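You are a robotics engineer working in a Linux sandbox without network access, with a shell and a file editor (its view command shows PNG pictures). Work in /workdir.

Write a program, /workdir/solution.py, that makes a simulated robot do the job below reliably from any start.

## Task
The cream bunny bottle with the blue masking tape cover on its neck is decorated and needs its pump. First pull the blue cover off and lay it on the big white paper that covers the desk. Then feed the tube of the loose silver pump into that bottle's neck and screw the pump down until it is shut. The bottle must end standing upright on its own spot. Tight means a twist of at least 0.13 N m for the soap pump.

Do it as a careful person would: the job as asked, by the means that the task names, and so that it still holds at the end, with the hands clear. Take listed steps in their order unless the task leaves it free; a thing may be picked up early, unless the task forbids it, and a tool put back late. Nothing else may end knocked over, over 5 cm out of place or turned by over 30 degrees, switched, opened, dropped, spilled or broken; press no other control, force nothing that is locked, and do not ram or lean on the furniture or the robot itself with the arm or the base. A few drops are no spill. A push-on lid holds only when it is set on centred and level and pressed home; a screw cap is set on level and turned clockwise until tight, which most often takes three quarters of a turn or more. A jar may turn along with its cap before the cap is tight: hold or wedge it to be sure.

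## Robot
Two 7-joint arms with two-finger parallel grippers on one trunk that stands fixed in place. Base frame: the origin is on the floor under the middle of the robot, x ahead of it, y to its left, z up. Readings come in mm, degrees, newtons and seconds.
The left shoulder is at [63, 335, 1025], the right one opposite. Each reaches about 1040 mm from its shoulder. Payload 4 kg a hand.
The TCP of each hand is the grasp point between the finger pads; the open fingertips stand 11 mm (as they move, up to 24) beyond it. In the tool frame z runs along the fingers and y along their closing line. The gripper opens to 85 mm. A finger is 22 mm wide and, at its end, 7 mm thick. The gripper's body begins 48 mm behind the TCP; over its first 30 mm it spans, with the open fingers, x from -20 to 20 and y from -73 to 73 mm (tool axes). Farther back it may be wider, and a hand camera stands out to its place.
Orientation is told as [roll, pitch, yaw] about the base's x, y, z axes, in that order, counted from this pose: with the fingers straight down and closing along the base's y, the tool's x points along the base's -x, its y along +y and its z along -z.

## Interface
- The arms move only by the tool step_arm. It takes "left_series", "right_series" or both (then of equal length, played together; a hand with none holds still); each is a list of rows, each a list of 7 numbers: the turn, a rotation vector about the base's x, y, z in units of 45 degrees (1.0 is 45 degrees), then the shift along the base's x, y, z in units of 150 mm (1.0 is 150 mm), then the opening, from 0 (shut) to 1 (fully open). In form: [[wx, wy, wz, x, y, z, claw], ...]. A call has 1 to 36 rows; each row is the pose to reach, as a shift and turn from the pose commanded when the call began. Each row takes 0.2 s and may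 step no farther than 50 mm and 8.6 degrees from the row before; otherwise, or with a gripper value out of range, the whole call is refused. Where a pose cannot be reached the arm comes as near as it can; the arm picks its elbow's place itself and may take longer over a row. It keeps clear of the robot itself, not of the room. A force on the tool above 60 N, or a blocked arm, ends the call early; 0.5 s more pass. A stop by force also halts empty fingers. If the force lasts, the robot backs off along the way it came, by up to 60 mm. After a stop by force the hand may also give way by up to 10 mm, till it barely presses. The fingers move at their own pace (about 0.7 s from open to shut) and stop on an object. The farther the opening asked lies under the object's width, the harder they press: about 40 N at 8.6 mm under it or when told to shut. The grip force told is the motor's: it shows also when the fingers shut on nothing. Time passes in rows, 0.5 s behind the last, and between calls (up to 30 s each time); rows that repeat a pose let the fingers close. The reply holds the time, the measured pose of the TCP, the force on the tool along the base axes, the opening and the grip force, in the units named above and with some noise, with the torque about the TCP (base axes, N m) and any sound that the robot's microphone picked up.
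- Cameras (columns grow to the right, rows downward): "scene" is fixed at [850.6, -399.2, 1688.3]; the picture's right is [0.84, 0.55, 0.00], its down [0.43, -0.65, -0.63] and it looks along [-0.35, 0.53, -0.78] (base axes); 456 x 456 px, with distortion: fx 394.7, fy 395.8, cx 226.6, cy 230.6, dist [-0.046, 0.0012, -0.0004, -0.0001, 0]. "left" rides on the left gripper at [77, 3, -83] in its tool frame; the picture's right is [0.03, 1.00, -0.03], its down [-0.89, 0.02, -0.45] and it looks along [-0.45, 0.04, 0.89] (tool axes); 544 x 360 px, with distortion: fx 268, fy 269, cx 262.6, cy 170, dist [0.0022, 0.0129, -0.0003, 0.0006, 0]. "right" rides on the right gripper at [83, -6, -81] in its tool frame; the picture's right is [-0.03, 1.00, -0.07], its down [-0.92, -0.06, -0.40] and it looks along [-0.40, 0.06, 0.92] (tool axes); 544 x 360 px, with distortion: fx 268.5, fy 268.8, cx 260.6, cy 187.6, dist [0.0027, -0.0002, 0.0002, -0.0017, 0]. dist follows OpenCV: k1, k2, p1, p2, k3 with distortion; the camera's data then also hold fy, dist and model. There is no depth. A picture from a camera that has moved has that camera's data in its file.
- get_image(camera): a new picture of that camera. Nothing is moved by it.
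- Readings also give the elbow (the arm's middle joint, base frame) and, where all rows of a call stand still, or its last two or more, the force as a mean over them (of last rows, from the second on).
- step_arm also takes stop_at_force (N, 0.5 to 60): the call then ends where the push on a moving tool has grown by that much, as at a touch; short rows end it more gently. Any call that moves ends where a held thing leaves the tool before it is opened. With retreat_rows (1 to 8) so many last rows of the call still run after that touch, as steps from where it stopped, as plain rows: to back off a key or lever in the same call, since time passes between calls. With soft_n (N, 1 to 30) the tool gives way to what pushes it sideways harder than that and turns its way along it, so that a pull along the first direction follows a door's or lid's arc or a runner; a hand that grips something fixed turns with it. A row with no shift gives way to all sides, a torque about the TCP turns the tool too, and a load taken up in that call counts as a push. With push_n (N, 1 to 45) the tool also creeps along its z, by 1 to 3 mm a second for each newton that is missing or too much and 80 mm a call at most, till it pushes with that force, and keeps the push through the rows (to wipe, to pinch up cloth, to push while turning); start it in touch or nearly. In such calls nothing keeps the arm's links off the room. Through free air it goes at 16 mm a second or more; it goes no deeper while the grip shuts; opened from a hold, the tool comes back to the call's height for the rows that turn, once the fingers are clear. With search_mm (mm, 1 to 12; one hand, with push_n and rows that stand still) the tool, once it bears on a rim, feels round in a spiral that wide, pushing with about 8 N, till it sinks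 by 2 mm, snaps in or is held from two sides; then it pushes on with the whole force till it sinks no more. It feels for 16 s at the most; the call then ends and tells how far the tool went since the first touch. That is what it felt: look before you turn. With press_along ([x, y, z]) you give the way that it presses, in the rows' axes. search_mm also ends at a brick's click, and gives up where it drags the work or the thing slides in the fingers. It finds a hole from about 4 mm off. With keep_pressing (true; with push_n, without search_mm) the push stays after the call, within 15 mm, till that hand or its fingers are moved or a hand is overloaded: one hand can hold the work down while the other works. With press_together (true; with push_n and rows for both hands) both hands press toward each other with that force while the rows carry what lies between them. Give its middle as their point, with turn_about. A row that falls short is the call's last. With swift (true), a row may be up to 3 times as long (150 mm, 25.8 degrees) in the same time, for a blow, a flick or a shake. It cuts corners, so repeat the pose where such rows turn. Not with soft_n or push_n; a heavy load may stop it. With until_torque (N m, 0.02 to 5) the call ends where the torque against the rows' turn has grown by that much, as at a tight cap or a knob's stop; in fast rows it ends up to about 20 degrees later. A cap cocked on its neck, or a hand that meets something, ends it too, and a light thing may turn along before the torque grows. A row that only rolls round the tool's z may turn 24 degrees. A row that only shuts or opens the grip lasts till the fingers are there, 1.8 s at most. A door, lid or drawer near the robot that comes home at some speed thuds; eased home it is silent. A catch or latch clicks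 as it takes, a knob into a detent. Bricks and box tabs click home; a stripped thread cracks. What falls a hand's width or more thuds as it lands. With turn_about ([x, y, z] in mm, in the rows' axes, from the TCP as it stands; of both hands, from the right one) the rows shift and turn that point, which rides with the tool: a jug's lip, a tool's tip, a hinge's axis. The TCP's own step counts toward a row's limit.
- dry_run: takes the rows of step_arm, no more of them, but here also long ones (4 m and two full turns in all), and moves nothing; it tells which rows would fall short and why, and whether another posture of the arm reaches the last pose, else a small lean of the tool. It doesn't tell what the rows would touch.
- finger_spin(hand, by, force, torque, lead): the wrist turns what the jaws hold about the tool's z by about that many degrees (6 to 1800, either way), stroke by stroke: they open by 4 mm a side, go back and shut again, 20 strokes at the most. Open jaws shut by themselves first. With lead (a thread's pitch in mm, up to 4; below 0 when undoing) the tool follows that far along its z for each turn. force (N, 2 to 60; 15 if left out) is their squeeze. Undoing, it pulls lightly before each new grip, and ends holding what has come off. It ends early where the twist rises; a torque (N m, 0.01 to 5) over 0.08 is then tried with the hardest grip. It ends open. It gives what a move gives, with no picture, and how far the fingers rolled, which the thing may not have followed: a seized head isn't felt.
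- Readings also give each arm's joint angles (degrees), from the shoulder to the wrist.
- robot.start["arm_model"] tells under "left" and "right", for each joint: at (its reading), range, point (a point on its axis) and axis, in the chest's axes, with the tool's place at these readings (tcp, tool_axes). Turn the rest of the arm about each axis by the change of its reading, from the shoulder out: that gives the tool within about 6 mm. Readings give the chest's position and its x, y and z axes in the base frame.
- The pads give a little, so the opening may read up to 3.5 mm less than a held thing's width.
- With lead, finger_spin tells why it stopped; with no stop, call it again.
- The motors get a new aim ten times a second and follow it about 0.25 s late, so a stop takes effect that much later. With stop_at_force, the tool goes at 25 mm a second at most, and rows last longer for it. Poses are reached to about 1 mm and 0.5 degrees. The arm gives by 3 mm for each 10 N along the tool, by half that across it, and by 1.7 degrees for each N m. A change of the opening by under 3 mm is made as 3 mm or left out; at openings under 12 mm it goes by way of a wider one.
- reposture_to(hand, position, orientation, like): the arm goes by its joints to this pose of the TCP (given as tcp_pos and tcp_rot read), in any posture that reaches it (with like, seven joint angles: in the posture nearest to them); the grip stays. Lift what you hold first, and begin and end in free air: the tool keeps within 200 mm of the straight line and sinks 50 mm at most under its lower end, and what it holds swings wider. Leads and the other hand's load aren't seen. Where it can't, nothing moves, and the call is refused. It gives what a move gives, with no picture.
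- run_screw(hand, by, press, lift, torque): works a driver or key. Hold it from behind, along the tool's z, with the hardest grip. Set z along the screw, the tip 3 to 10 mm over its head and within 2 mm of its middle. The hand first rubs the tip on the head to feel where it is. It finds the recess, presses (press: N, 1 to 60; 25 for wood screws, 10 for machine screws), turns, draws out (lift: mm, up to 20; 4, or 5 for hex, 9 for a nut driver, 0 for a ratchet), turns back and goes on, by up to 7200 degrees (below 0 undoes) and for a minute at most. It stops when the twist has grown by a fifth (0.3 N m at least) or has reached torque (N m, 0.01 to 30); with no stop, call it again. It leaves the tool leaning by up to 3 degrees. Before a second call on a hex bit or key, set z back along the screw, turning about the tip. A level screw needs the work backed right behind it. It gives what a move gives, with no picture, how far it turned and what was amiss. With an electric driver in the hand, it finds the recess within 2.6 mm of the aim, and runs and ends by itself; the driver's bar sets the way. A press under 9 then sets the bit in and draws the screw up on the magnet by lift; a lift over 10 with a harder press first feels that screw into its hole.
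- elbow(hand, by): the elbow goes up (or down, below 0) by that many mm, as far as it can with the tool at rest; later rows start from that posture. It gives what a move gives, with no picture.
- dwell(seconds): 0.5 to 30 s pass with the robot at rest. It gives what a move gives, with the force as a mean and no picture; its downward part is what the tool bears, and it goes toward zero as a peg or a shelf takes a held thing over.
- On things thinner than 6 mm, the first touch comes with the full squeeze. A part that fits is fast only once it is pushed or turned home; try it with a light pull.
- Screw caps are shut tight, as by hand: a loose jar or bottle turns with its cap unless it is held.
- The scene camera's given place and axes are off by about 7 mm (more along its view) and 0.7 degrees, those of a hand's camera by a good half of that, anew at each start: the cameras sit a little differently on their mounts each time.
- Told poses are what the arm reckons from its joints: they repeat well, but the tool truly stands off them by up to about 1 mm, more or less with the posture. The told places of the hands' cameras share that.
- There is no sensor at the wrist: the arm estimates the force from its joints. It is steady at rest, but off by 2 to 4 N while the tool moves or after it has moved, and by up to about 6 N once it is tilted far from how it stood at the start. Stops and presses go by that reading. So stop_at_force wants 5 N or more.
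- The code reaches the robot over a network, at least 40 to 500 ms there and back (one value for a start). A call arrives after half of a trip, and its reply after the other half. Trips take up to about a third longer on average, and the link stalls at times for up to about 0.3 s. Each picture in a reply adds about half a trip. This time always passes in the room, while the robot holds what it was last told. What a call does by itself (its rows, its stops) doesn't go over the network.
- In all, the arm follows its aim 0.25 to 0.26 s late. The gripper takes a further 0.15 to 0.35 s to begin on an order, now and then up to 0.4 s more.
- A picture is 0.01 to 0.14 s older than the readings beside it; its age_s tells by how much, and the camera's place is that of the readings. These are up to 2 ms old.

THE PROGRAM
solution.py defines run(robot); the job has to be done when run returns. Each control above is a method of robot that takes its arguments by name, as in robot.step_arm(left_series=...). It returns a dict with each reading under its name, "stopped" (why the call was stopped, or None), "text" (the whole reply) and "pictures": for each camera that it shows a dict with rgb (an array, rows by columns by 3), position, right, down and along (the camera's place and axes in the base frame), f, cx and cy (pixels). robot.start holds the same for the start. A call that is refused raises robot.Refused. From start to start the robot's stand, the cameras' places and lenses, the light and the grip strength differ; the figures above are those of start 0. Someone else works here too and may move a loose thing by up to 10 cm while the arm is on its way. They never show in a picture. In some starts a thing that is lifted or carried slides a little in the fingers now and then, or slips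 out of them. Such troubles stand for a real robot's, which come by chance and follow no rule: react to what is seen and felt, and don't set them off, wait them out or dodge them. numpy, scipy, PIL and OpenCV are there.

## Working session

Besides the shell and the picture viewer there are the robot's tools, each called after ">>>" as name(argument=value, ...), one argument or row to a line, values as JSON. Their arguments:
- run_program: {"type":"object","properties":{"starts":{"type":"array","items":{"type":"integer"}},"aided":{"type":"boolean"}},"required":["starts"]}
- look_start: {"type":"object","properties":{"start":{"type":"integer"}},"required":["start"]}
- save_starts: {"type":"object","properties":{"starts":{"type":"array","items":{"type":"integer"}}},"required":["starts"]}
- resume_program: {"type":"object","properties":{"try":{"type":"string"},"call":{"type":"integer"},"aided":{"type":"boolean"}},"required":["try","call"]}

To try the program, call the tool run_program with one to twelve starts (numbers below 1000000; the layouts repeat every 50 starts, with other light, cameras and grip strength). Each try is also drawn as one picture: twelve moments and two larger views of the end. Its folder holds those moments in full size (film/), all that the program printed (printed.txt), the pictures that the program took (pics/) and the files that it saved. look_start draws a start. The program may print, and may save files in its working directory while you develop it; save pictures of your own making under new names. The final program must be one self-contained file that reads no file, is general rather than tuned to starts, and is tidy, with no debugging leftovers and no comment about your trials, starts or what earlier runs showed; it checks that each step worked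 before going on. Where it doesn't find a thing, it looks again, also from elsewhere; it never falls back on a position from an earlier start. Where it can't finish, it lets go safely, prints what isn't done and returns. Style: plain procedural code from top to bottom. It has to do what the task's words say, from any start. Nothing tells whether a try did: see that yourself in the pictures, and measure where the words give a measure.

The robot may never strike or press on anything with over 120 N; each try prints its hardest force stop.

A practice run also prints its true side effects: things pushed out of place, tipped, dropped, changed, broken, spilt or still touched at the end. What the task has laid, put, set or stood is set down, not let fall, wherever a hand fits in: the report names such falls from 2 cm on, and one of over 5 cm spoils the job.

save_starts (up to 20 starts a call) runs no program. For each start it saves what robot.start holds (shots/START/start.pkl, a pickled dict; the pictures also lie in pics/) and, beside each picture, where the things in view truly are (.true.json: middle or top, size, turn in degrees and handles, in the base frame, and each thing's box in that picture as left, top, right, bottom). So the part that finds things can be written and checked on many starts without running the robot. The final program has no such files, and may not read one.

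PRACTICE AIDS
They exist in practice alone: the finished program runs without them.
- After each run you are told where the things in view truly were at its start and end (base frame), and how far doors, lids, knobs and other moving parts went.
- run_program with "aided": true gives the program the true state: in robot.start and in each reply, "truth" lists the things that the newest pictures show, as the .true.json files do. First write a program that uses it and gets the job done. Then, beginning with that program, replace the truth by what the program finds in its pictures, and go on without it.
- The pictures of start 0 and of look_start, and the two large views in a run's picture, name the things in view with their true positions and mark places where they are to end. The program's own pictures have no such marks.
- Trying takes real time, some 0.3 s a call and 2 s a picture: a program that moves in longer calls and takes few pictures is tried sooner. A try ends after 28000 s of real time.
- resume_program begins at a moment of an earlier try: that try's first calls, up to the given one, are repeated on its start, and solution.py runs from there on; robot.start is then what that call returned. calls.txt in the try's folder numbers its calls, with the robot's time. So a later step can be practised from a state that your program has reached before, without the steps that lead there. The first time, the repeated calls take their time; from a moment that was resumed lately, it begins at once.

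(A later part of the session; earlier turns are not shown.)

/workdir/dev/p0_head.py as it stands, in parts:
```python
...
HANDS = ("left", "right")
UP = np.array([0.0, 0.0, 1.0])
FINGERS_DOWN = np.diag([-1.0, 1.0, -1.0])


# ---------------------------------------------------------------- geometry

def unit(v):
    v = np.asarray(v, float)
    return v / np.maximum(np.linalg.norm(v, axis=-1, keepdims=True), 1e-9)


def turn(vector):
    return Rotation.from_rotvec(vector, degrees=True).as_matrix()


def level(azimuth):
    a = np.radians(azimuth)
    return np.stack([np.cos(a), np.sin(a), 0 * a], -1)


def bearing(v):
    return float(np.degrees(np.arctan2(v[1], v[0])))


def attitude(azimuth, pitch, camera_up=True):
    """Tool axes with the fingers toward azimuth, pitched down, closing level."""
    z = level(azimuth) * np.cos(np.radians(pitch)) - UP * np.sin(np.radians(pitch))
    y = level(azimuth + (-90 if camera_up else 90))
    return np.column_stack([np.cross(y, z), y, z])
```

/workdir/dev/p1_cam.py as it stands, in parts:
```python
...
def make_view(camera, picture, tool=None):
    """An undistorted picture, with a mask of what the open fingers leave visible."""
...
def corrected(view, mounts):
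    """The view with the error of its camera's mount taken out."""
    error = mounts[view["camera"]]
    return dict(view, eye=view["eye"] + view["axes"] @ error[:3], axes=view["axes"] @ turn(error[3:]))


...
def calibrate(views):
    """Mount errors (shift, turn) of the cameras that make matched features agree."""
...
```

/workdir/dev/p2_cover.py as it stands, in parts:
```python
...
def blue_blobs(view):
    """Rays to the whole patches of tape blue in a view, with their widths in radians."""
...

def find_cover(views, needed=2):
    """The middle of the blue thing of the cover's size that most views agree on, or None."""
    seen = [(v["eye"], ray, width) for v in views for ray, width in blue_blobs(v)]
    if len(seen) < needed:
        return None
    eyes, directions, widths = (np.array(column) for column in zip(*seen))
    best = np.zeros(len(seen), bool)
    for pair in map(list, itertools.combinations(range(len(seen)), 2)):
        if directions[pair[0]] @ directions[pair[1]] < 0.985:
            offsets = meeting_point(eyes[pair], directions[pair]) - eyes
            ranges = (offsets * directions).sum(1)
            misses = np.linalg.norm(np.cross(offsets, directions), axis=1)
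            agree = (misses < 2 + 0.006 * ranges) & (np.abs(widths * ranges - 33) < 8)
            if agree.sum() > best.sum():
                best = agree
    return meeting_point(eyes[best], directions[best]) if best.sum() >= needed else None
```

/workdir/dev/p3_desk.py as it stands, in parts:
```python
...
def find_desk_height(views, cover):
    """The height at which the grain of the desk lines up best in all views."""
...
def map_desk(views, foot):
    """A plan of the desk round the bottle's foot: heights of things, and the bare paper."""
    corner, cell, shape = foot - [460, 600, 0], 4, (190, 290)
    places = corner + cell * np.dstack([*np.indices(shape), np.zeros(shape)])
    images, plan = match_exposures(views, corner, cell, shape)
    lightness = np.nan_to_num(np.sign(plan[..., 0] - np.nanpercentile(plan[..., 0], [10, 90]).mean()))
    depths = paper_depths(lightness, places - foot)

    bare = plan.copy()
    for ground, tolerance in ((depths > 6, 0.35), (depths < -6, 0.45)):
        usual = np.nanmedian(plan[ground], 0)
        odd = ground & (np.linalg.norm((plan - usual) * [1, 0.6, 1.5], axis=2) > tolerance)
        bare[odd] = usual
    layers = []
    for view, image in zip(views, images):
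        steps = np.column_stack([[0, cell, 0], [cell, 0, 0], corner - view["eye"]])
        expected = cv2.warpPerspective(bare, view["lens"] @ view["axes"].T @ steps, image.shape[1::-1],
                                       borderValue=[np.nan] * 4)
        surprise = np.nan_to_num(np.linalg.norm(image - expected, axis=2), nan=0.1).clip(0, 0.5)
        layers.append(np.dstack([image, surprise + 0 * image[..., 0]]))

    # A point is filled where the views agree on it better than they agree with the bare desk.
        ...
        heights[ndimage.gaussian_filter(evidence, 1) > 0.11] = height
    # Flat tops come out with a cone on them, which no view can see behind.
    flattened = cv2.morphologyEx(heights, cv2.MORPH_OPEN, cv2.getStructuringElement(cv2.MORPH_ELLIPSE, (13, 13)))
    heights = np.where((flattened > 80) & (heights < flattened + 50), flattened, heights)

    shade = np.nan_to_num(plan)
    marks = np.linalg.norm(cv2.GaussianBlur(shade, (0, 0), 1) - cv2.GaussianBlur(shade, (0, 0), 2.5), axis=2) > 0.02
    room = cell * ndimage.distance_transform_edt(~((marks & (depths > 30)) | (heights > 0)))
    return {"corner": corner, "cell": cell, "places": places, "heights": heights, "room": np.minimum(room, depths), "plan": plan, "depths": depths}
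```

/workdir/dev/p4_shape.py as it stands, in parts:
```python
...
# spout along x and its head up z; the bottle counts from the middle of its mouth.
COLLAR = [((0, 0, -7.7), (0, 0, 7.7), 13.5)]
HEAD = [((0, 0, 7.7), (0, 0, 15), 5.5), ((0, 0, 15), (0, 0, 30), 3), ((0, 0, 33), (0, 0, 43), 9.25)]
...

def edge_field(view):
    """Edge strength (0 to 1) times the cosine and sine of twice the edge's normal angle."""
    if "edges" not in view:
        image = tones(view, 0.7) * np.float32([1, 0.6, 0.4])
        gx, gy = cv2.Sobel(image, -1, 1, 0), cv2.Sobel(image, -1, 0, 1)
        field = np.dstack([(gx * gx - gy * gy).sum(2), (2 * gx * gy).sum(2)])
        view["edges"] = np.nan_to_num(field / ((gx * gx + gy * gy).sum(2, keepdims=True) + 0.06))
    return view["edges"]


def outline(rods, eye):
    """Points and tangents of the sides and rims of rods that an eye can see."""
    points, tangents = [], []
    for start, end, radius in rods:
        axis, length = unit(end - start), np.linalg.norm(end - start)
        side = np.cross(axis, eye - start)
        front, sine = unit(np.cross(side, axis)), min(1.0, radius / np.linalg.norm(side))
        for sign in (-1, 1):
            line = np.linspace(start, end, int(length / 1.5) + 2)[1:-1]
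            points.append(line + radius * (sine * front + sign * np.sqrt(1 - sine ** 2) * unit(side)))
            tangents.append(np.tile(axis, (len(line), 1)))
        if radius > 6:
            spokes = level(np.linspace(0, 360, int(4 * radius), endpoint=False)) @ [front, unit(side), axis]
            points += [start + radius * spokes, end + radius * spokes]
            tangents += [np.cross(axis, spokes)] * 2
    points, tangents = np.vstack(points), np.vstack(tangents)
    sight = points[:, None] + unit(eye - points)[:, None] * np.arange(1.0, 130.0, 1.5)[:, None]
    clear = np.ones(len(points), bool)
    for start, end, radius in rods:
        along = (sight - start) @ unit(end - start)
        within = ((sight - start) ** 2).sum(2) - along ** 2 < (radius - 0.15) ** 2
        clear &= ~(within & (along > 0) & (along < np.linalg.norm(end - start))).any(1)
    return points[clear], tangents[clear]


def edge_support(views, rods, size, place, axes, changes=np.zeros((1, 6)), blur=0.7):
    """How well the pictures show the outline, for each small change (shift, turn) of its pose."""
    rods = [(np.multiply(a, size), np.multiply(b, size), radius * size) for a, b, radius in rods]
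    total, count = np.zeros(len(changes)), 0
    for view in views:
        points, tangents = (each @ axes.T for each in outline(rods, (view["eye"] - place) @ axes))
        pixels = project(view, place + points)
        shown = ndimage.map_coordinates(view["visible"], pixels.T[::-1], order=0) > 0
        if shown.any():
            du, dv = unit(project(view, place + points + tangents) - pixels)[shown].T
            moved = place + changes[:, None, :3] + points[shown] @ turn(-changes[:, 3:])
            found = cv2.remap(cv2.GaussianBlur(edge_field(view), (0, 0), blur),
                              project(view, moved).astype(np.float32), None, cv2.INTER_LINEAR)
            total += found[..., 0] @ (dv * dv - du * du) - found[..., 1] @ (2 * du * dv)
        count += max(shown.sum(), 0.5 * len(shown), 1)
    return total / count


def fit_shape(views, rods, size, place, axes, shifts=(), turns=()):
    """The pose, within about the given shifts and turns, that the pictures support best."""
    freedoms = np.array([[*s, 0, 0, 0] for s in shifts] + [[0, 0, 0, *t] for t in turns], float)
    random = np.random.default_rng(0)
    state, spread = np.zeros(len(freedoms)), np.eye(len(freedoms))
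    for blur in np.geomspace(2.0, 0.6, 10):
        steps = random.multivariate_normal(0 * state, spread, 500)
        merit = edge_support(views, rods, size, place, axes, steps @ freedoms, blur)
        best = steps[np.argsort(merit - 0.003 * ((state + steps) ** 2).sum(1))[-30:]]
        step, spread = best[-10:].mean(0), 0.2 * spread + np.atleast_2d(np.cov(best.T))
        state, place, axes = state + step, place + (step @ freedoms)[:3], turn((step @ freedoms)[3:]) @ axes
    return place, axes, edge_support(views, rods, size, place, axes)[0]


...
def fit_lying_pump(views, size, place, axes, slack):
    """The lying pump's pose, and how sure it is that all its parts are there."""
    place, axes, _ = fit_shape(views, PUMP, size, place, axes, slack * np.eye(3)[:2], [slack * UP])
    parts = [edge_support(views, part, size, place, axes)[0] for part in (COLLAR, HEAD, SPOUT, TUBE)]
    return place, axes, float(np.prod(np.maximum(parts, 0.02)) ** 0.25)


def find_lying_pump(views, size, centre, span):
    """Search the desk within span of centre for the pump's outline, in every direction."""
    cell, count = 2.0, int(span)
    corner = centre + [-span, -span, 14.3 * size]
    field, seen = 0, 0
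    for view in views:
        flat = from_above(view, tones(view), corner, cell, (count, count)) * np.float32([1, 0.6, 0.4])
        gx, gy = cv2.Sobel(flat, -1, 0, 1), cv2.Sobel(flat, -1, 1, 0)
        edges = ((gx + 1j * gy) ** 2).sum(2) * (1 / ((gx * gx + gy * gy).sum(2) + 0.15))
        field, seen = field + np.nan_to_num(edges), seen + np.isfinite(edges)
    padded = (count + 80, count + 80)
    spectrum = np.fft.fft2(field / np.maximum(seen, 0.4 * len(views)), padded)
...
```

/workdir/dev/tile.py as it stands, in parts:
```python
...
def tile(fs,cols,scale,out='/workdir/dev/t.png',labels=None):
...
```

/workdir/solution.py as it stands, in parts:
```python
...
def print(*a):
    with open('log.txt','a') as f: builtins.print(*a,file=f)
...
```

```bash
cd /workdir/dev && python3 - <<'E'
import re
s=open('p4_shape.py').read()
a=s.index('COLLAR = ['); b=s.index('def edge_field')
s=s[:a]+'''COLLAR = [((0, 0, -7.5), (0, 0, 7.5), 14.6)]
HEAD = [((0, 0, 7.5), (0, 0, 14), 5.9), ((0, 0, 14), (0, 0, 30), 3.3),
        ((0, 0, 30), (0, 0, 37), 9.5), ((0, 0, 37), (0, 0, 42), 10.2)]
SPOUT = [((10, 0, 37), (48, 0, 37), 2.6)]
TUBE = [((0, 0, -22), (0, 0, -7.5), 4.8), ((0, 0, -121), (0, 0, -22), 2.25)]
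PUMP = COLLAR + HEAD + SPOUT + TUBE
NECK = [((0, 0, -16), (0, 0, 0), 12.5), ((0, 0, -0.1), (0, 0, 0), 9.5)]


'''+s[b:]
s=s.replace('''changes=np.zeros((1, 6)), blur=0.7):''','''changes=np.zeros((1, 6)), blur=0.3):''')
s=s.replace('''            found = cv2.remap(cv2.GaussianBlur(edge_field(view), (0, 0), blur),
''','''            softness = max(0.6, blur * view["lens"][0, 0] / np.linalg.norm(place - view["eye"]))
            found = cv2.remap(cv2.GaussianBlur(edge_field(view), (0, 0), softness),
''')
s=s.replace("np.geomspace(2.0, 0.6, 10)","np.geomspace(2.0, 0.3, 10)")
s=s.replace("14.3 * size","15.3 * size").replace("[:5]]","[:3]]")
s=re.sub(r"    print\(\[\(round.*\n","",s)
s=s.replace("np.arange(1.0, 130.0, 1.5)","np.geomspace(1, 130, 30)")
open('p4_shape.py','w').write(s)

s=open('p3_desk.py').read()
s=s.replace('''    lightness = np.nan_to_num(np.sign(plan[..., 0] - np.nanpercentile(plan[..., 0], [10, 90]).mean()))
''','''    lightness = np.nan_to_num(np.sign(plan[..., 0] - np.nanpercentile(plan[..., 0], [10, 90]).mean()) - 0.5)
''')
s=s.replace('''        bare[odd] = usual
''','''        patches, _ = ndimage.label(odd)
        floor = np.isin(patches, patches[:8])
        bare[odd & ~floor] = usual
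''')
s=s.replace(''', "plan": plan, "depths": depths}''',''', "paper": depths,
            "plan": plan,  #D
            }''')
open('p3_desk.py','w').write(s)

s=open('p2_cover.py').read()
s=s.replace("def find_cover(views, needed=2):","def find_cover(views, needed=2, slack=1):").replace("(misses < 2 + 0.006 * ranges)","(misses < slack * (2 + 0.006 * ranges))")
s+='''def cover_at_height(view, expected):
    """The cover's middle from one view, given its height; the one nearest to where it is expected."""
    found = []
    for ray, width in blue_blobs(view):
        distance = (expected[2] - view["eye"][2]) / min(ray[2], -0.05)
        if abs(width * distance - 33) < 9:
            found.append(view["eye"] + distance * ray)
    return min(found, key=lambda place: np.linalg.norm(place - expected), default=None)


'''
open('p2_cover.py','w').write(s)
E
cat > p5_arms.py <<'E'
# ---------------------------------------------------------------- moving the arms

def require(condition, trouble):
    if not condition:
        raise RuntimeError(trouble)


def pose(job, hand):
    turned = Rotation.from_euler("xyz", job["now"][hand + "_tcp_rot"], degrees=True).as_matrix()
    return np.array(job["now"][hand + "_tcp_pos"], float), turned @ FINGERS_DOWN


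def gap(job, hand):
    return job["now"][hand + "_finger_gap"]


def look(job, camera):
    reply = job["robot"].get_image(camera=camera)
    view = make_view(camera, reply["pictures"][camera], pose(job, camera) if camera in HANDS else None)
    dev_view(job, camera, reply, view)  #D
    return corrected(view, job["mounts"]) if "mounts" in job else view


def follow(job, paths, **options):
    """Lead hands through lists of poses; gives the reason if they were stopped."""
    origins = {hand: pose(job, hand) for hand in paths}
    for first in range(0, max(map(len, paths.values())), 36):
        series = {}
        for hand, path in paths.items():
            place, axes = origins[hand]
            series[hand + "_series"] = [
                np.r_[Rotation.from_matrix(a @ axes.T).as_rotvec(degrees=True) / 45, (p - place) / 150,
                      job["opening"][hand] / 85].tolist() for p, a in path[first:first + 36]]
            origins[hand] = path[:first + 36][-1]
        job["now"] = job["robot"].step_arm(**series, **options)
        dev_step(job, paths)  #D
        if job["now"]["stopped"]:
            return job["now"]["stopped"]
    return None


def glide(job, goals, pace=40, **options):
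    """Move hands straight to their poses, by at most pace a row."""
    legs, rows = {}, 1
    for hand, (place, axes) in goals.items():
        here, held = pose(job, hand)
        shift, swing = place - here, Rotation.from_matrix(axes @ held.T).as_rotvec(degrees=True)
        legs[hand] = here, held, shift, swing
        rows = max(rows, int(np.ceil(max(np.linalg.norm(shift), 5.5 * np.linalg.norm(swing)) / pace)))
    shares = np.arange(1, rows + 1) / rows
    return follow(job, {hand: [(here + k * shift, turn(k * swing) @ held) for k in shares]
                        for hand, (here, held, shift, swing) in legs.items()}, **options)


def move(job, hand, place, axes=None, **options):
    return glide(job, {hand: (place, pose(job, hand)[1] if axes is None else axes)}, **options)


def nudge(job, hand, shift, **options):
    return move(job, hand, pose(job, hand)[0] + shift, **options)


def arrive(job, hand, place, axes=None, **options):
    """Move through free air, and insist on getting there."""
    for _ in range(2):
        require(not move(job, hand, place, axes, **options), f"the {hand} hand met something")
        if np.linalg.norm(pose(job, hand)[0] - place) < 1:
            return
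    require(np.linalg.norm(pose(job, hand)[0] - place) < 5, f"the {hand} hand cannot reach its place")


def grip(job, hand, opening):
    job["opening"][hand] = opening
    follow(job, {hand: [pose(job, hand)] * 3})
    return gap(job, hand)


def chain(job, hand, joints):
    """Tool places and axes, and the joints' points and axes, for rows of joint angles."""
    model = job["model"][hand]
    turned, shift = np.tile(np.eye(3), (len(joints), 1, 1)), job["chest"]
    points, axles = [], []
    for point, axle, angles in zip(np.array(model["point"]), unit(model["axis"]), (joints - model["at"]).T):
        points.append(turned @ point + shift)
        axles.append(turned @ axle)
        turned = turned @ turn(angles[:, None] * axle)
        shift = points[-1] - turned @ point
    return (turned @ model["tcp"] + shift, turned @ np.transpose(model["tool_axes"]),
            np.stack(points, 1), np.stack(axles, 1))


def solve_joints(job, hand, place, axes, joints):
    """Joint angles for a pose from rows of guesses, the third joint kept; and their misfits."""
    joints = np.array(joints, float)
    for _ in range(40):
        places, turned, points, axles = chain(job, hand, joints)
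        error = np.hstack([(place - places) / 300, Rotation.from_matrix(axes @ turned.transpose(0, 2, 1)).as_rotvec()])
        rates = np.concatenate([np.cross(axles, places[:, None] - points) / 300, axles], 2)
        rates[:, 2] = 0
        step = (rates @ np.linalg.solve(rates.transpose(0, 2, 1) @ rates + 1e-3 * np.eye(6), error[..., None]))[..., 0]
        joints += np.degrees(step / np.maximum(1, np.abs(step).max(1, keepdims=True) / 0.4))
    return (joints + 180) % 360 - 180, np.linalg.norm(error, axis=1)


def best_posture(job, hand, place, axes):
    """Joint angles with the elbow up, the wrist untwisted and room to every limit."""
    guesses = list(itertools.product([10], [20], [0, -15, 15, -30, 30], [90], [-70, 0, 70], [-50, 50], [-150, 0, 150]))
    joints, misfit = solve_joints(job, hand, place, axes, guesses)
    low, high = np.transpose(job["model"][hand]["range"])
    margin = np.minimum(joints - low, high - joints).min(1)
    return joints[np.argmin(1e4 * misfit + 20 * np.maximum(0, 8 - margin) + np.abs(joints) @ [0.5, 0, 2, 0, 0.5, 0, 0])]


def overreach(job, hand, place, axes):
    """The level shift by which a pose lies beyond the arm's easy reach."""
    arm = place - WRIST * axes[:, 2] - job["chest"] - job["model"][hand]["point"][1]
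    flat = arm * [1, 1, 0]
    return unit(flat) * max(0, np.linalg.norm(flat) - np.sqrt(max(REACH ** 2 - arm[2] ** 2, 0)))


def raised(job, hand, place, axes, height):
    place = place + max(0, height - place[2]) * UP
    return place - overreach(job, hand, place, axes)


def swing_over(job, hand, place, axes, height):
    """Go by the joints, at the given height, to above a pose, in the posture that suits it."""
    now = np.array(job["now"][hand + "_joint angles"])
    goal = solve_joints(job, hand, raised(job, hand, place, axes, height), axes, [best_posture(job, hand, place, axes)])[0][0]
    stages = np.linspace(now, goal, int(np.abs(goal - now).max() / 70) + 2)[1:]
    for joints, spot, turned in zip(stages, *chain(job, hand, stages)[:2]):
        job["now"] = job["robot"].reposture_to(
            hand=hand, position=raised(job, hand, spot, turned, height).tolist(), like=joints.tolist(),
            orientation=Rotation.from_matrix(turned @ FINGERS_DOWN).as_euler("xyz", degrees=True).tolist())
        dev_step(job, [hand], joints)  #D
        require(not job["now"]["stopped"] or "left the" in job["now"]["stopped"], f"the {hand} arm met something")


def rise(job, hand, load=0):
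    """Lift the hand, and what hangs from it by load, above everything on the desk."""
    move(job, hand, raised(job, hand, *pose(job, hand), job["foot"][2] + FREE_AIR + load))


def travel(job, hand, place, axes, load=0):
    rise(job, hand, load)
    swing_over(job, hand, place, axes, job["foot"][2] + FREE_AIR + load)
    arrive(job, hand, place, axes)


E
cat > p6_plan.py <<'E'
# ---------------------------------------------------------------- looking round and finding room

# Balls (x, y, z, radius) in the tool frame that fill a hand, its camera and the wrist.
HAND_BALLS = np.array(
    [(0, side * y, z, radius) for side in (-1, 1) for y, z, radius in ((36, -10, 13), (48, -45, 20), (45, -75, 22), (25, -310, 50))]
    + [(x, side * 20, z, radius) for side in (-1, 1) for x, z, radius in ((-38, -104, 18), (-38, -122, 18), (62, -168, 28))]
    + [(0, 0, -z, 47) for z in range(105, 340, 30)] + [(88, 0, -102, 30)], float)


def survey(job):
    """Look at the desk from many sides, true up the cameras and find the bottle."""
    height = job["chest"][2] + 215
    glide(job, {hand: (raised(job, hand, *pose(job, hand), height), pose(job, hand)[1]) for hand in HANDS})
    glide(job, {hand: (np.array([450, side * 200, height]), attitude(0, 70, False)) for hand, side in zip(HANDS, (1, -1))})
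    views = [look(job, hand) for hand in HANDS]
    for hand, side in zip(HANDS, (1, -1)):
        swing_over(job, hand, np.array([450, side * 300, height]), attitude(-18 * side, 35), height)
    views += [look(job, camera) for camera in HANDS + ("scene",)]
    cover = find_cover(views, needed=3, slack=3)
    for azimuth in (0, -35, 35):
        if cover is None:
            glide(job, {hand: (np.array([560, side * 220, height]), attitude(azimuth, 40)) for hand, side in zip(HANDS, (1, -1))})
            views += [look(job, hand) for hand in HANDS]
            cover = find_cover(views, needed=3, slack=3)
    require(cover is not None, "no bottle with a blue cover is to be seen")

    views += look_round(job, cover)
    job["mounts"] = calibrate(views)
    views = [corrected(view, job["mounts"]) for view in views]
    cover = find_cover(views, needed=3)
    require(cover is not None, "the views of the blue cover do not agree")
    job["foot"] = np.array([cover[0], cover[1], find_desk_height(views, cover)])
    job["size"] = (cover[2] - job["foot"][2]) / COVER_MIDDLE
    job["desk"] = map_desk(views, job["foot"])
    job["space"] = free_space(job)
    job["pump"] = find_lying_pump(views, job["size"], job["foot"] - [80, 80, 0], 320)[:2]
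    dev_survey(job, views)  #D


def look_round(job, centre):
    """Views from both hands as they circle high above a point."""
    views = []
    for back, aside, up, azimuth, pitch in ((350, 150, 335, 10, 55), (220, 130, 315, 35, 55), (230, 290, 305, -5, 58),
                                            (150, 380, 275, 60, 40), (90, 220, 255, 45, 45)):
        goals = {}
        for hand, side in zip(HANDS, (1, -1)):
            place, axes = centre + [-back, side * aside - 80, up], attitude(-side * azimuth, pitch)
            goals[hand] = place - overreach(job, hand, place, axes), axes
        require(not glide(job, goals), "an arm met something while looking round")
        views += [look(job, hand) for hand in HANDS]
    return views


def free_space(job):
    """Distances to the nearest standing thing, the bottle aside, on a grid above the desk."""
    desk = job["desk"]
    heights = np.where(np.linalg.norm(desk["places"] - job["foot"], axis=2) > 70, desk["heights"], 0)
    levels = np.arange(0, 360, desk["cell"])
    return desk["cell"] * ndimage.distance_transform_edt(np.maximum(levels, 35) > heights[..., None])


def crowding(job, hand, poses, mind_bottle=False):
    """A cost that grows as the hand, in these poses, nears other things or the end of its reach."""
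    balls = np.array([place + HAND_BALLS[:, :3] @ axes.T for place, axes in poses])
    cells = (balls - job["desk"]["corner"]) / job["desk"]["cell"]
    clear = ndimage.map_coordinates(job["space"], np.moveaxis(cells, -1, 0), order=1, cval=200)
    if mind_bottle:
        offsets = balls - job["foot"]
        beside = np.linalg.norm(offsets[..., :2], axis=2) - 42 * job["size"]
        clear = np.minimum(clear, np.maximum(beside, offsets[..., 2] - NECK_TOP * job["size"]))
    lack = max(0, 30 - (clear - HAND_BALLS[:, 3]).min())
    return 0.1 * lack ** 2 + 30 * max(np.linalg.norm(overreach(job, hand, *each)) for each in poses)


def way_in(job, hand, place, axes, back):
    """Poses along the way down from free air and then along the fingers to a place."""
    hover = place - back * axes[:, 2]
    above = raised(job, hand, hover, axes, job["foot"][2] + FREE_AIR)
    return [(spot, axes) for spot in (*np.linspace(above, hover, 5), *np.linspace(hover, place, 4))]


E
cat > p7_cover.py <<'E'
# ---------------------------------------------------------------- the bottle and its cover

def hold_bottle(job):
    """Take the bottle by its foot with the left hand, from the side that has room."""
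    size = job["size"]
    for _ in range(4):
        choices = []
        for azimuth, pitch in itertools.product(range(-110, -15, 3), (22, 25)):
            place, axes = job["foot"] + 21 * UP - 8 * level(azimuth), attitude(azimuth, pitch)
            cost = crowding(job, "left", way_in(job, "left", place, axes, 75)) + 0.4 * abs(azimuth + 70) + 4 * pitch
            choices.append((cost, azimuth, place, axes))
        _, job["left azimuth"], place, axes = min(choices, key=lambda choice: choice[0])
        log("left", min(choices, key=lambda choice: choice[0])[:2], axes[2, 2])  #D
        hover = place - 75 * axes[:, 2]
        travel(job, "left", raised(job, "left", hover, axes, job["foot"][2] + 190), axes)
        cover = cover_at_height(look(job, "left"), job["foot"] + COVER_MIDDLE * size * UP)
        log("left sees", None if cover is None else cover - job["foot"])  #D
        if cover is None or np.linalg.norm((cover - job["foot"])[:2]) > 6:
            cover = find_cover(look_round(job, job["foot"] + COVER_MIDDLE * size * UP), needed=3)
            require(cover is not None, "the bottle is no longer to be seen")
            job["foot"][:2] = cover[:2]
            continue
        arrive(job, "left", hover, axes)
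        arrive(job, "left", place, axes, pace=12)
        if abs(grip(job, "left", 0) - FOOT_WIDTH * size) < 6:
            return
        let_go(job, "left")
    raise RuntimeError("the left hand gets no hold of the bottle")


def let_go(job, hand):
    grip(job, hand, 85 if hand == "left" else 60)
    nudge(job, hand, -75 * pose(job, hand)[1][:, 2], pace=15)
    rise(job, hand)


def cover_grasp(job, middle_point, azimuth, pitch):
    axes = attitude(azimuth, pitch)
    return middle_point + 5.5 * job["size"] * UP - 16 * axes[:, 2], axes


def choose_spot(job, pitch):
    """The grasp pose that sets the cover on bare paper, away from the bottle and the pump."""
    desk, (collar, pump_axes) = job["desk"], job["pump"]
    places, room = desk["places"][::3, ::3].reshape(-1, 3), desk["room"][::3, ::3].ravel()
    pump = collar + np.outer(np.linspace(-125, 45, 12) * job["size"], pump_axes[:, 2])
    to_pump = np.linalg.norm(places[:, None] - pump, axis=2).min(1)
    to_bottle = np.linalg.norm(places - job["foot"], axis=1)
    costs = (2 * np.maximum(0, 45 - room) + 2 * np.maximum(0, 65 - to_pump) + 0.1 * to_bottle
             + 2 * np.maximum(0, 50 - desk["paper"][::3, ::3].ravel()))
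    usable = (room > 12) & (to_bottle > 90) & ((places - job["foot"]) @ level(job["left azimuth"]) > 0)
    choices = []
    for spot, cost in zip(places[usable], costs[usable]):
        for azimuth in range(-15, 61, 15):
            place, axes = cover_grasp(job, spot + 10 * job["size"] * UP, azimuth, pitch)
            poses = [(place + k * UP, axes) for k in (0, 60)]
            choices.append((cost + crowding(job, "right", poses, True) + 0.1 * abs(azimuth - 25), place, axes))
    require(choices, "the paper has no free spot for the cover")
    return min(choices, key=lambda choice: choice[0])


def pull_cover(job):
    """Pull the cover straight up off the neck; gives the pose for setting it down."""
    size = job["size"]
    cover = job["foot"] + COVER_MIDDLE * size * UP
    choices = []
    for pitch in (35, 45):
        spot_cost, *spot = choose_spot(job, pitch)
        for azimuth in range(job["left azimuth"] + 75, 91, 5):
            place, axes = cover_grasp(job, cover, azimuth, pitch)
            cost = crowding(job, "right", way_in(job, "right", place, axes, 60) + [(place + 45 * UP, axes)])
            choices.append((cost + spot_cost + 0.3 * abs(azimuth - 35) - 0.5 * pitch, place, axes, spot))
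    _, place, axes, spot = min(choices, key=lambda choice: choice[0])
    log("cover", _, bearing(axes[:, 2]), axes[2, 2], spot[0] - job["foot"], bearing(spot[1][:, 2]))  #D
    job["opening"]["right"] = 60
    travel(job, "right", place - 60 * axes[:, 2], axes)
    for attempt in range(4):
        seen = cover_at_height(look(job, "right"), cover)
        log("right sees", None if seen is None else seen - cover)  #D
        if seen is None or np.linalg.norm(seen - cover) > 12:
            require(attempt, "the cover is not on the bottle that is held")
            return spot
        arrive(job, "right", place + seen - cover, axes, pace=15)
        if abs(grip(job, "right", 0) - COVER_WIDTH * size) < 8:
            nudge(job, "right", 45 * UP, pace=3)
            if gap(job, "right") > 15:
                return spot
        grip(job, "right", 60)
        arrive(job, "right", place - 60 * axes[:, 2], axes)
    raise RuntimeError("the cover does not come off")


def set_cover_down(job, place, axes):
    """Carry the held cover over its spot and lower it till it touches; false if it slipped out."""
    if gap(job, "right") > 10:
        here = pose(job, "right")
        above = raised(job, "right", place, axes, max(here[0][2], job["foot"][2] + 190))
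        if crowding(job, "right", [(spot, axes) for spot in np.linspace(here[0], above, 6)]) > 10:
            rise(job, "right")
            above = raised(job, "right", place, axes, job["foot"][2] + FREE_AIR)
        move(job, "right", above, axes, pace=25)
    if gap(job, "right") > 10:
        move(job, "right", place + 60 * UP, axes, pace=25)
    if gap(job, "right") > 10:
        move(job, "right", place + 18 * UP, axes, pace=15)
    while gap(job, "right") > 10 and pose(job, "right")[0][2] > place[2] + 12:
        move(job, "right", place - 6 * UP, axes, pace=1.5, stop_at_force=7)
        break
    held = gap(job, "right") > 10
    grip(job, "right", 55)
    nudge(job, "right", 50 * UP, pace=15)
    return held


def move_cover(job):
    place, axes = pull_cover(job)
    laid = set_cover_down(job, place, axes)
    seen = cover_at_height(look(job, "right"), place + 16 * axes[:, 2] - 5.5 * job["size"] * UP)
    log("laid", laid, None if seen is None else seen - job["foot"])  #D
    require(laid, "cover lost")


E
cat > p8_pump.py <<'E'
# ---------------------------------------------------------------- the pump

def collar_grasp(collar, azimuth, back=0.0):
    """The right hand's pose at the upright collar, or drawn back from it."""
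    axes = attitude(azimuth, SIDE_PITCH)
    return collar + (COLLAR_BITE + 0.4 * back) * UP - back * level(azimuth) - 13 * axes[:, 2], axes


def choose_stroke(job):
    """The azimuths between which the right hand has room to swing round the neck."""
    collar = job["foot"] + COLLAR_SHUT * job["size"] * UP
    azimuths = np.arange(job["left azimuth"] + 80, 96, 3)
    costs = [crowding(job, "right", [collar_grasp(collar, a, back) for back in (0, 20, 40)]) for a in azimuths]
    spans = [(max(costs[i:j + 1]) - 0.6 * (azimuths[j] - azimuths[i]) + 0.1 * abs(azimuths[j] + azimuths[i] - 80), j, i)
             for i, j in itertools.combinations(range(len(azimuths)), 2) if 20 <= azimuths[j] - azimuths[i] <= 54]
    _, first, last = min(spans)
    log("stroke", azimuths[first], azimuths[last], np.round(costs))  #D
    return float(azimuths[first]), float(azimuths[last])


def measure_mouth(job):
    """Find the middle of the open mouth with the hand turned as it will be to set the pump in."""
    mouth = job["foot"] + NECK_TOP * job["size"] * UP
    place, axes = collar_grasp(mouth, job["stroke"][0])
    job["opening"]["right"] = 85
    travel(job, "right", place + 60 * UP - 50 * axes[:, 2], axes)
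    views = [look(job, "right")]
    for shift in (70 * UP + 35 * level(job["stroke"][0] + 60), 12 * UP):
        arrive(job, "right", place + shift, axes, pace=25)
        views.append(look(job, "right"))
    found, _, support = fit_shape(views, NECK, job["size"], mouth, np.eye(3), 2 * np.eye(3))
    log("mouth", found - mouth, support, dev_mouth(found))  #D
    return found


def pump_grasp(job, collar, pump_axes):
    axes = attitude(bearing(-pump_axes[:, 2]), 91 - SIDE_PITCH, False)
    return collar + COLLAR_BITE * pump_axes[:, 2] - 13 * axes[:, 2], axes


def pick_pump(job):
    """Take the lying pump by its collar, so that it hangs upright from a hand at the side."""
    size = job["size"]
    job["opening"]["right"] = 60
    for _ in range(6):
        collar, pump_axes = job["pump"]
        place, axes = pump_grasp(job, collar, pump_axes)
        log("pick", crowding(job, "right", way_in(job, "right", place, axes, 60), True))  #D
        travel(job, "right", place + 150 * UP, axes)
        views = [look(job, "right")]
        arrive(job, "right", place + 60 * UP, axes)
        views.append(look(job, "right"))
        found, found_axes, support = fit_lying_pump(views, size, collar, pump_axes, 2)
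        log("pump seen", found - collar, support, dev_pump(found, found_axes))  #D
        if support < 0.2:
            rise(job, "right")
            views = [look(job, "right")]
            job["pump"] = find_lying_pump(views, size, np.r_[collar[:2], job["foot"][2]], 260)[:2]
            continue
        place, axes = pump_grasp(job, found, found_axes)
        arrive(job, "right", place, axes, pace=12)
        if abs(grip(job, "right", 0) - COLLAR_WIDTH * size) < 4:
            place, axes = pose(job, "right")
            job["held"] = (found - place) @ axes, axes.T @ found_axes
            nudge(job, "right", 60 * UP, pace=12)
            return
        grip(job, "right", 60)
    raise RuntimeError("the pump cannot be picked up")


def measure_held_pump(job):
    """Update how the pump sits in the right hand; gives its collar and axes."""
    place, axes = pose(job, "right")
    collar, pump_axes = place + axes @ job["held"][0], axes @ job["held"][1]
    turns = [4 * axes[:, 1], 6 * pump_axes[:, 2], np.cross(axes[:, 1], pump_axes[:, 2])]
    log("held before", dev_pump(collar, pump_axes))  #D
    collar, pump_axes, support = fit_shape([look(job, "right")], PUMP, job["size"], collar, pump_axes, axes.T * [[2], [1.2], [2]], turns)
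    look(job, "scene")  #D
    log("held", job["held"][0], (collar - place) @ axes, support, dev_pump(collar, pump_axes))  #D
    job["held"] = (collar - place) @ axes, axes.T @ pump_axes
    return collar, pump_axes


def upright_pose(job, collar):
    """The right hand's pose that holds the pump upright with its collar at a place."""
    offset, held_axes = job["held"]
    axes = attitude(job["stroke"][0], np.degrees(np.arctan2(-held_axes[2, 2], held_axes[0, 2])))
    return collar - axes @ offset, axes


def feed_pump(job):
    """Lower the tube through the mouth and settle the collar on the thread."""
    size, mouth = job["size"], job["mouth"]
    travel(job, "right", *upright_pose(job, mouth + (TUBE_LENGTH * size + 30) * UP), load=100)
    measure_held_pump(job)
    arrive(job, "right", *upright_pose(job, mouth + (TUBE_LENGTH * size + 10) * UP), pace=10)
    measure_held_pump(job)
    move(job, "right", *upright_pose(job, mouth + 40 * UP), pace=5, stop_at_force=7)
    measure_held_pump(job)
    move(job, "right", *upright_pose(job, mouth + 14 * UP), pace=5, stop_at_force=7)
    move(job, "right", *upright_pose(job, mouth - 8 * UP), pace=1.5, stop_at_force=7)
    collar, _ = measure_held_pump(job)
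    log("depth", (collar - mouth) / size)  #D
    if collar[2] > mouth[2] + 0.5:
        follow(job, {"right": [pose(job, "right")] * 3}, push_n=8, search_mm=4, press_along=[0, 0, -1])
        collar, _ = measure_held_pump(job)
        log("depth", (collar - mouth) / size)  #D
    require(collar[2] < mouth[2] + 0.5, "not seated")


def twist(job, hand):
    """The torque about the bottle's axis that a resting hand feels."""
    lever = pose(job, hand)[0] - job["foot"]
    return job["now"][hand + "_wrist_torque"][2] + np.cross(lever, job["now"][hand + "_force"])[2]


def turn_collar(job, centre, angle, **options):
    """Swing the gripping hand clockwise round the neck; gives how far it got."""
    place, axes = pose(job, "right")
    path = [(centre + turn(-a * UP) @ (place - centre) - THREAD_LEAD * a / 360 * UP, turn(-a * UP) @ axes)
            for a in np.linspace(0, angle, int(angle / 1.5) + 2)[1:]]
    follow(job, {"right": path}, **options)
    return bearing(axes[:, 2]) - bearing(pose(job, "right")[1][:, 2])


def push_spout_past(job, collar):
    """Push the spout round with the shut fingertips, past the side from which the hand grips."""
    azimuth = job["stroke"][0]
    axes, toward, left = attitude(azimuth, SIDE_PITCH), -level(azimuth), level(azimuth + 90)
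    hub = collar + 39 * job["size"] * UP - 24 * axes[:, 2]
    arc = [(33 * np.cos(a), (33 if a > 0 else 70) * np.sin(a) - 8) for a in np.radians(np.arange(-60, 63, 4))]
    path = [(hub + out * toward + across * left, axes) for out, across in arc]
    nudge(job, "right", 55 * UP, pace=20)
    job["opening"]["right"] = 0
    arrive(job, "right", path[0][0] + 35 * UP, axes, pace=15)
    arrive(job, "right", path[0][0], axes, pace=10)
    follow(job, {"right": path}, stop_at_force=8)
    nudge(job, "right", 25 * toward - 5 * left, pace=10)


def screw_pump(job):
    first, last = job["stroke"]
    place, axes = pose(job, "right")
    centre = place + axes @ (job["held"][0] * [1, 0, 1])
    collar, pump_axes = place + axes @ job["held"][0], axes @ job["held"][1]
    total = 0
    for _ in range(30):
        dev_twist(job)  #D
        turned = turn_collar(job, centre, first - last, until_torque=0.6)
        stopped = job["now"]["stopped"]
        dev_twist(job)  #D
        total += turned
        log("turned", turned, total, stopped)  #D
        grip(job, "right", COLLAR_WIDTH * job["size"] + 14)
        move(job, "right", *collar_grasp(centre, first - turned, 38), pace=15)
        follow(job, {"right": [collar_grasp(centre, a, 38) for a in np.linspace(first - turned, first, 9)]})
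        pump_axes = turn(-turned * UP) @ pump_axes
        for _ in range(3):
            view = look(job, "right")
            angles = np.arange(0, 360, 3)
            scores = [edge_support([view], SPOUT, job["size"], collar, turn(a * UP) @ pump_axes, blur=1)[0] for a in angles]
            pump_axes = turn(angles[np.argmax(scores)] * UP) @ pump_axes
            collar, pump_axes, support = fit_shape([view], COLLAR + HEAD + SPOUT, job["size"], collar, pump_axes, np.eye(3), np.diag([1, 1, 3]))
            side = (first - bearing(pump_axes[:, 0])) % 360 - 180
            log("on bottle", angles[np.argmax(scores)], max(scores), collar - job["mouth"], support, side, dev_pump(collar, pump_axes))  #D
            if abs(side) > 52:
                break
            push_spout_past(job, centre)
            total += 65 - side
            job["opening"]["right"] = COLLAR_WIDTH * job["size"] + 14
            arrive(job, "right", *collar_grasp(centre, first, 38), pace=10)
        if stopped and total > 350:
            return
        arrive(job, "right", *collar_grasp(centre - THREAD_LEAD * min(total, 360) / 360 * UP, first), pace=12)
        grip(job, "right", 0)


E
cat > p9_run.py <<'E'
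# ---------------------------------------------------------------- the job

def run(robot):
    warnings.simplefilter("ignore")
    job = {"robot": robot, "now": robot.start, "model": robot.start["arm_model"],
           "chest": np.array(robot.start["chest position"], float), "opening": {"left": 85, "right": 85}}
    dev_start(job)  #D
    try:
        survey(job)
        hold_bottle(job)
        move_cover(job)
        job["stroke"] = choose_stroke(job)
        job["mouth"] = measure_mouth(job)
        pick_pump(job)
        feed_pump(job)
        screw_pump(job)
        rise(job, "right")
        let_go(job, "left")
    except (RuntimeError, robot.Refused) as trouble:
        print("Not done:", trouble)
    except Exception:  #D
        dev_crash()  #D
    dev_end(job)  #D
E
cat > devlog.py <<'E'


import pickle, traceback, time
DEV = {"truth": {}, "views": [], "t0": time.time()}
np.set_printoptions(precision=2, suppress=True, linewidth=250)
def log(*a):
    with open("log.txt", "a") as f: print(*[round(float(x), 2) if isinstance(x, (float, np.floating)) else x for x in a], file=f)
def dev_truth(r):
    t = r.get("truth") or []
    if isinstance(t, dict): t = t.get("things", [])
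    for x in t: DEV["truth"][x["name"]] = x
def dev_start(job): dev_truth(job["now"])
def dev_view(job, camera, reply, view):
    dev_truth(reply)
    log("  view", len(DEV["views"]), camera)
    DEV["views"].append(dict(view, rgb=cv2.imencode(".png", view["rgb"])[1], visible=cv2.imencode(".png", view["visible"])[1], truth=dict(DEV["truth"]), tool=pose(job, "right"), gap=gap(job, "right"), held=job.get("held"), where=traceback.extract_stack()[-3].name))
def dev_step(job, hands, like=None):
    r = job["now"]; dev_truth(r); T = DEV["truth"]
    for h in hands:
        p, R = pose(job, h)
        log("   ", h[0], r["t"], p - job.get("foot", 0), "az %.1f pt %.1f" % (bearing(R[:, 2]), -np.degrees(np.arcsin(R[2, 2]))), "F", r[h + "_force"], "M", r[h + "_wrist_torque"][2], "gap", r[h + "_finger_gap"], "q", np.round(r[h + "_joint angles"]).astype(int), "" if like is None else np.round(like).astype(int))
    for l in r["text"].split("\n"):
        if l and not l.startswith(("t:", "left_", "right_", "chest", "right joints allow", "left joints allow")): log("      !", l[:300])
def dev_size():
    return DEV["truth"]["soap dispenser bottle"]["size"][2] / 145
def dev_pump(c, A):
    T = DEV["truth"]
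    if "soap pump plunger" not in T or "soap pump" not in T: return ""
    a = -unit(T["soap pump plunger"]["axis"]); t = np.array(T["soap pump"]["centre"]) + 52.2 * dev_size() * a
    b = T["soap dispenser bottle"]
    return "| err %s axis err %s yaw %s tilt %s h %.1f pl %s btilt %s byaw %s" % (c - t, np.degrees(A[:, 2] - a), T["soap pump"]["yaw"], T["soap pump"]["tilt"], (t[2] - b["foot_top_z"][0]) / dev_size(), T["soap pump plunger"]["now"], b["tilt"], b["yaw"])
def dev_mouth(m):
    b = DEV["truth"].get("soap dispenser bottle")
    return "" if not b else "| err %s tilt %s" % (m - [*b["centre"][:2], b["centre"][2] + b["size"][2] / 2], b["tilt"])
def dev_survey(job, views):
    log("survey", job["foot"], job["size"], job["pump"][0] - job["foot"], dev_mouth(job["foot"] + 145 * job["size"] * UP), dev_pump(*job["pump"]), time.time() - DEV["t0"])
def dev_twist(job):
    out = []
    for _ in range(3):
        job["now"] = job["robot"].dwell(seconds=0.5); out.append([twist(job, h) for h in HANDS])
    log("    twist L,R", np.array(out).T.ravel(), job["now"]["left_force"], job["now"]["right_force"])
def dev_crash():
    print(traceback.format_exc()[-600:])
def dev_end(job):
    log("end", job["now"]["t"], time.time() - DEV["t0"])
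    pickle.dump({"views": DEV["views"], "job": {k: v for k, v in job.items() if k not in ("robot", "space", "now")}}, open("dev.pkl", "wb"))
E
python3 - <<'E'
s=open('/workdir/dev/p0_head.py').read()
s=s.replace('''FINGERS_DOWN = np.diag([-1.0, 1.0, -1.0])
''','''FINGERS_DOWN = np.diag([-1.0, 1.0, -1.0])
WRIST = 310          # from the wrist to the TCP
REACH = 712          # from the shoulder to the wrist, with the elbow still a little bent
FREE_AIR = 330       # above the desk, clear of all that stands on it
SIDE_PITCH = 20      # of the right hand at the upright collar
COLLAR_BITE = 3      # the pads take the collar this far above its middle

FOOT_WIDTH = 62.5
NECK_TOP = 145
COVER_MIDDLE = 139
COVER_WIDTH = 31
COLLAR_WIDTH = 32
COLLAR_SHUT = 138.5  # height of the collar's middle when screwed down
TUBE_LENGTH = 121    # from the collar's middle
THREAD_LEAD = 3.7
''')
open('/workdir/dev/p0_head.py','w').write(s)
E
cat > build.py <<'E'
import glob,sys
src=''.join(open(f).read() for f in sorted(glob.glob('/workdir/dev/p[0-9]_*.py')))
if 'final' in sys.argv: src=''.join(l for l in src.splitlines(True) if not l.rstrip().endswith('#D'))
else: src+=open('/workdir/dev/devlog.py').read()
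compile(src,'s','exec'); open('/workdir/solution.py','w').write(src); print(len(src.splitlines()),'lines')
E
python3 build.py
```

```text
1030 lines
```

>>> run_program(
  starts=[1],
  aided=true,
)

```text
start 1: the program ran to its end; ended at 212 s after 94 calls; force stops 0; side effects: dispenser is still touched; pump is still touched; picture: runs/013_start1/film.png
truly, at the start (base frame, mm): soap dispenser bottle middle [744.0, 154.0, 803.0], turned -86.0 degrees; flat paintbrush middle [631.0, 383.0, 734.0], turned -5.0 degrees; masking tape cover middle [744.0, 154.0, 870.0], turned -86.0 degrees; frog money bank middle [617.0, -195.0, 787.0], turned 161.0 degrees; soap pump plunger middle [598.0, -43.0, 745.0], slid to -0.0 (shut 0.0, open 12.0); soap pump middle [686.0, -37.0, 745.0], turned -85.0 degrees; scalloped paper plate middle [670.0, 645.0, 776.0], turned -62.0 degrees; wrapped napkin pack middle [697.0, 658.0, 775.0], turned -61.0 degrees; gel pen cap middle [736.0, 611.0, 736.0], turned 97.0 degrees
truly, at the end (base frame, mm): soap dispenser bottle middle [745.0, 154.0, 804.0], turned -86.0 degrees; soap pump middle [745.0, 154.0, 821.0], turned 95.0 degrees; soap pump plunger middle [755.0, 155.0, 909.0], slid to -0.0 (shut 0.0, open 12.0); masking tape cover middle [738.0, 57.0, 741.0], turned -94.0 degrees; glue dish middle [906.0, 49.0, 741.0], turned 14.0 degrees; yellow flower cut-out middle [941.0, 153.0, 731.0], its own corners [[923.0, 134.0, 731.0], [962.0, 134.0, 731.0], [964.0, 159.0, 731.0], [921.0, 173.0, 731.0]], 100% lying open; bunny cut-out middle [922.0, 254.0, 731.0], its own corners [[897.0, 235.0, 731.0], [918.0, 226.0, 731.0], [945.0, 271.0, 731.0], [914.0, 277.0, 731.0]], 100% lying open;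 flat paintbrush middle [631.0, 383.0, 734.0], turned -5.0 degrees; lilac flower cut-out middle [997.0, 133.0, 731.0], its own corners [[975.0, 120.0, 731.0], [1009.0, 111.0, 731.0], [1018.0, 144.0, 731.0], [982.0, 159.0, 731.0]], 100% lying open; pink flower cut-out middle [966.0, 346.0, 731.0], its own corners [[941.0, 330.0, 731.0], [973.0, 324.0, 731.0], [979.0, 372.0, 731.0], [965.0, 375.0, 731.0]], 100% lying open; acrylic block middle [1033.0, 205.0, 736.0], turned 23.0 degrees; kitchen roll middle [945.0, -120.0, 842.0], turned 94.0 degrees; glue bottle middle [1064.0, 320.0, 774.0], turned -21.0 degrees; glue bottle cap middle [1064.0, 320.0, 818.0], turned -21.0 degrees; frog money bank middle [617.0, -195.0, 787.0], turned 161.0 degrees; cotton swab middle [873.0, 511.0, 734.0], turned -69.0 degrees
truly, parts that move: soap pump plunger slides from 0 (shut) to 12 (open) mm: -0 at the start, -0 to -0 on the way, -0 at the end
Not done: not seated
```

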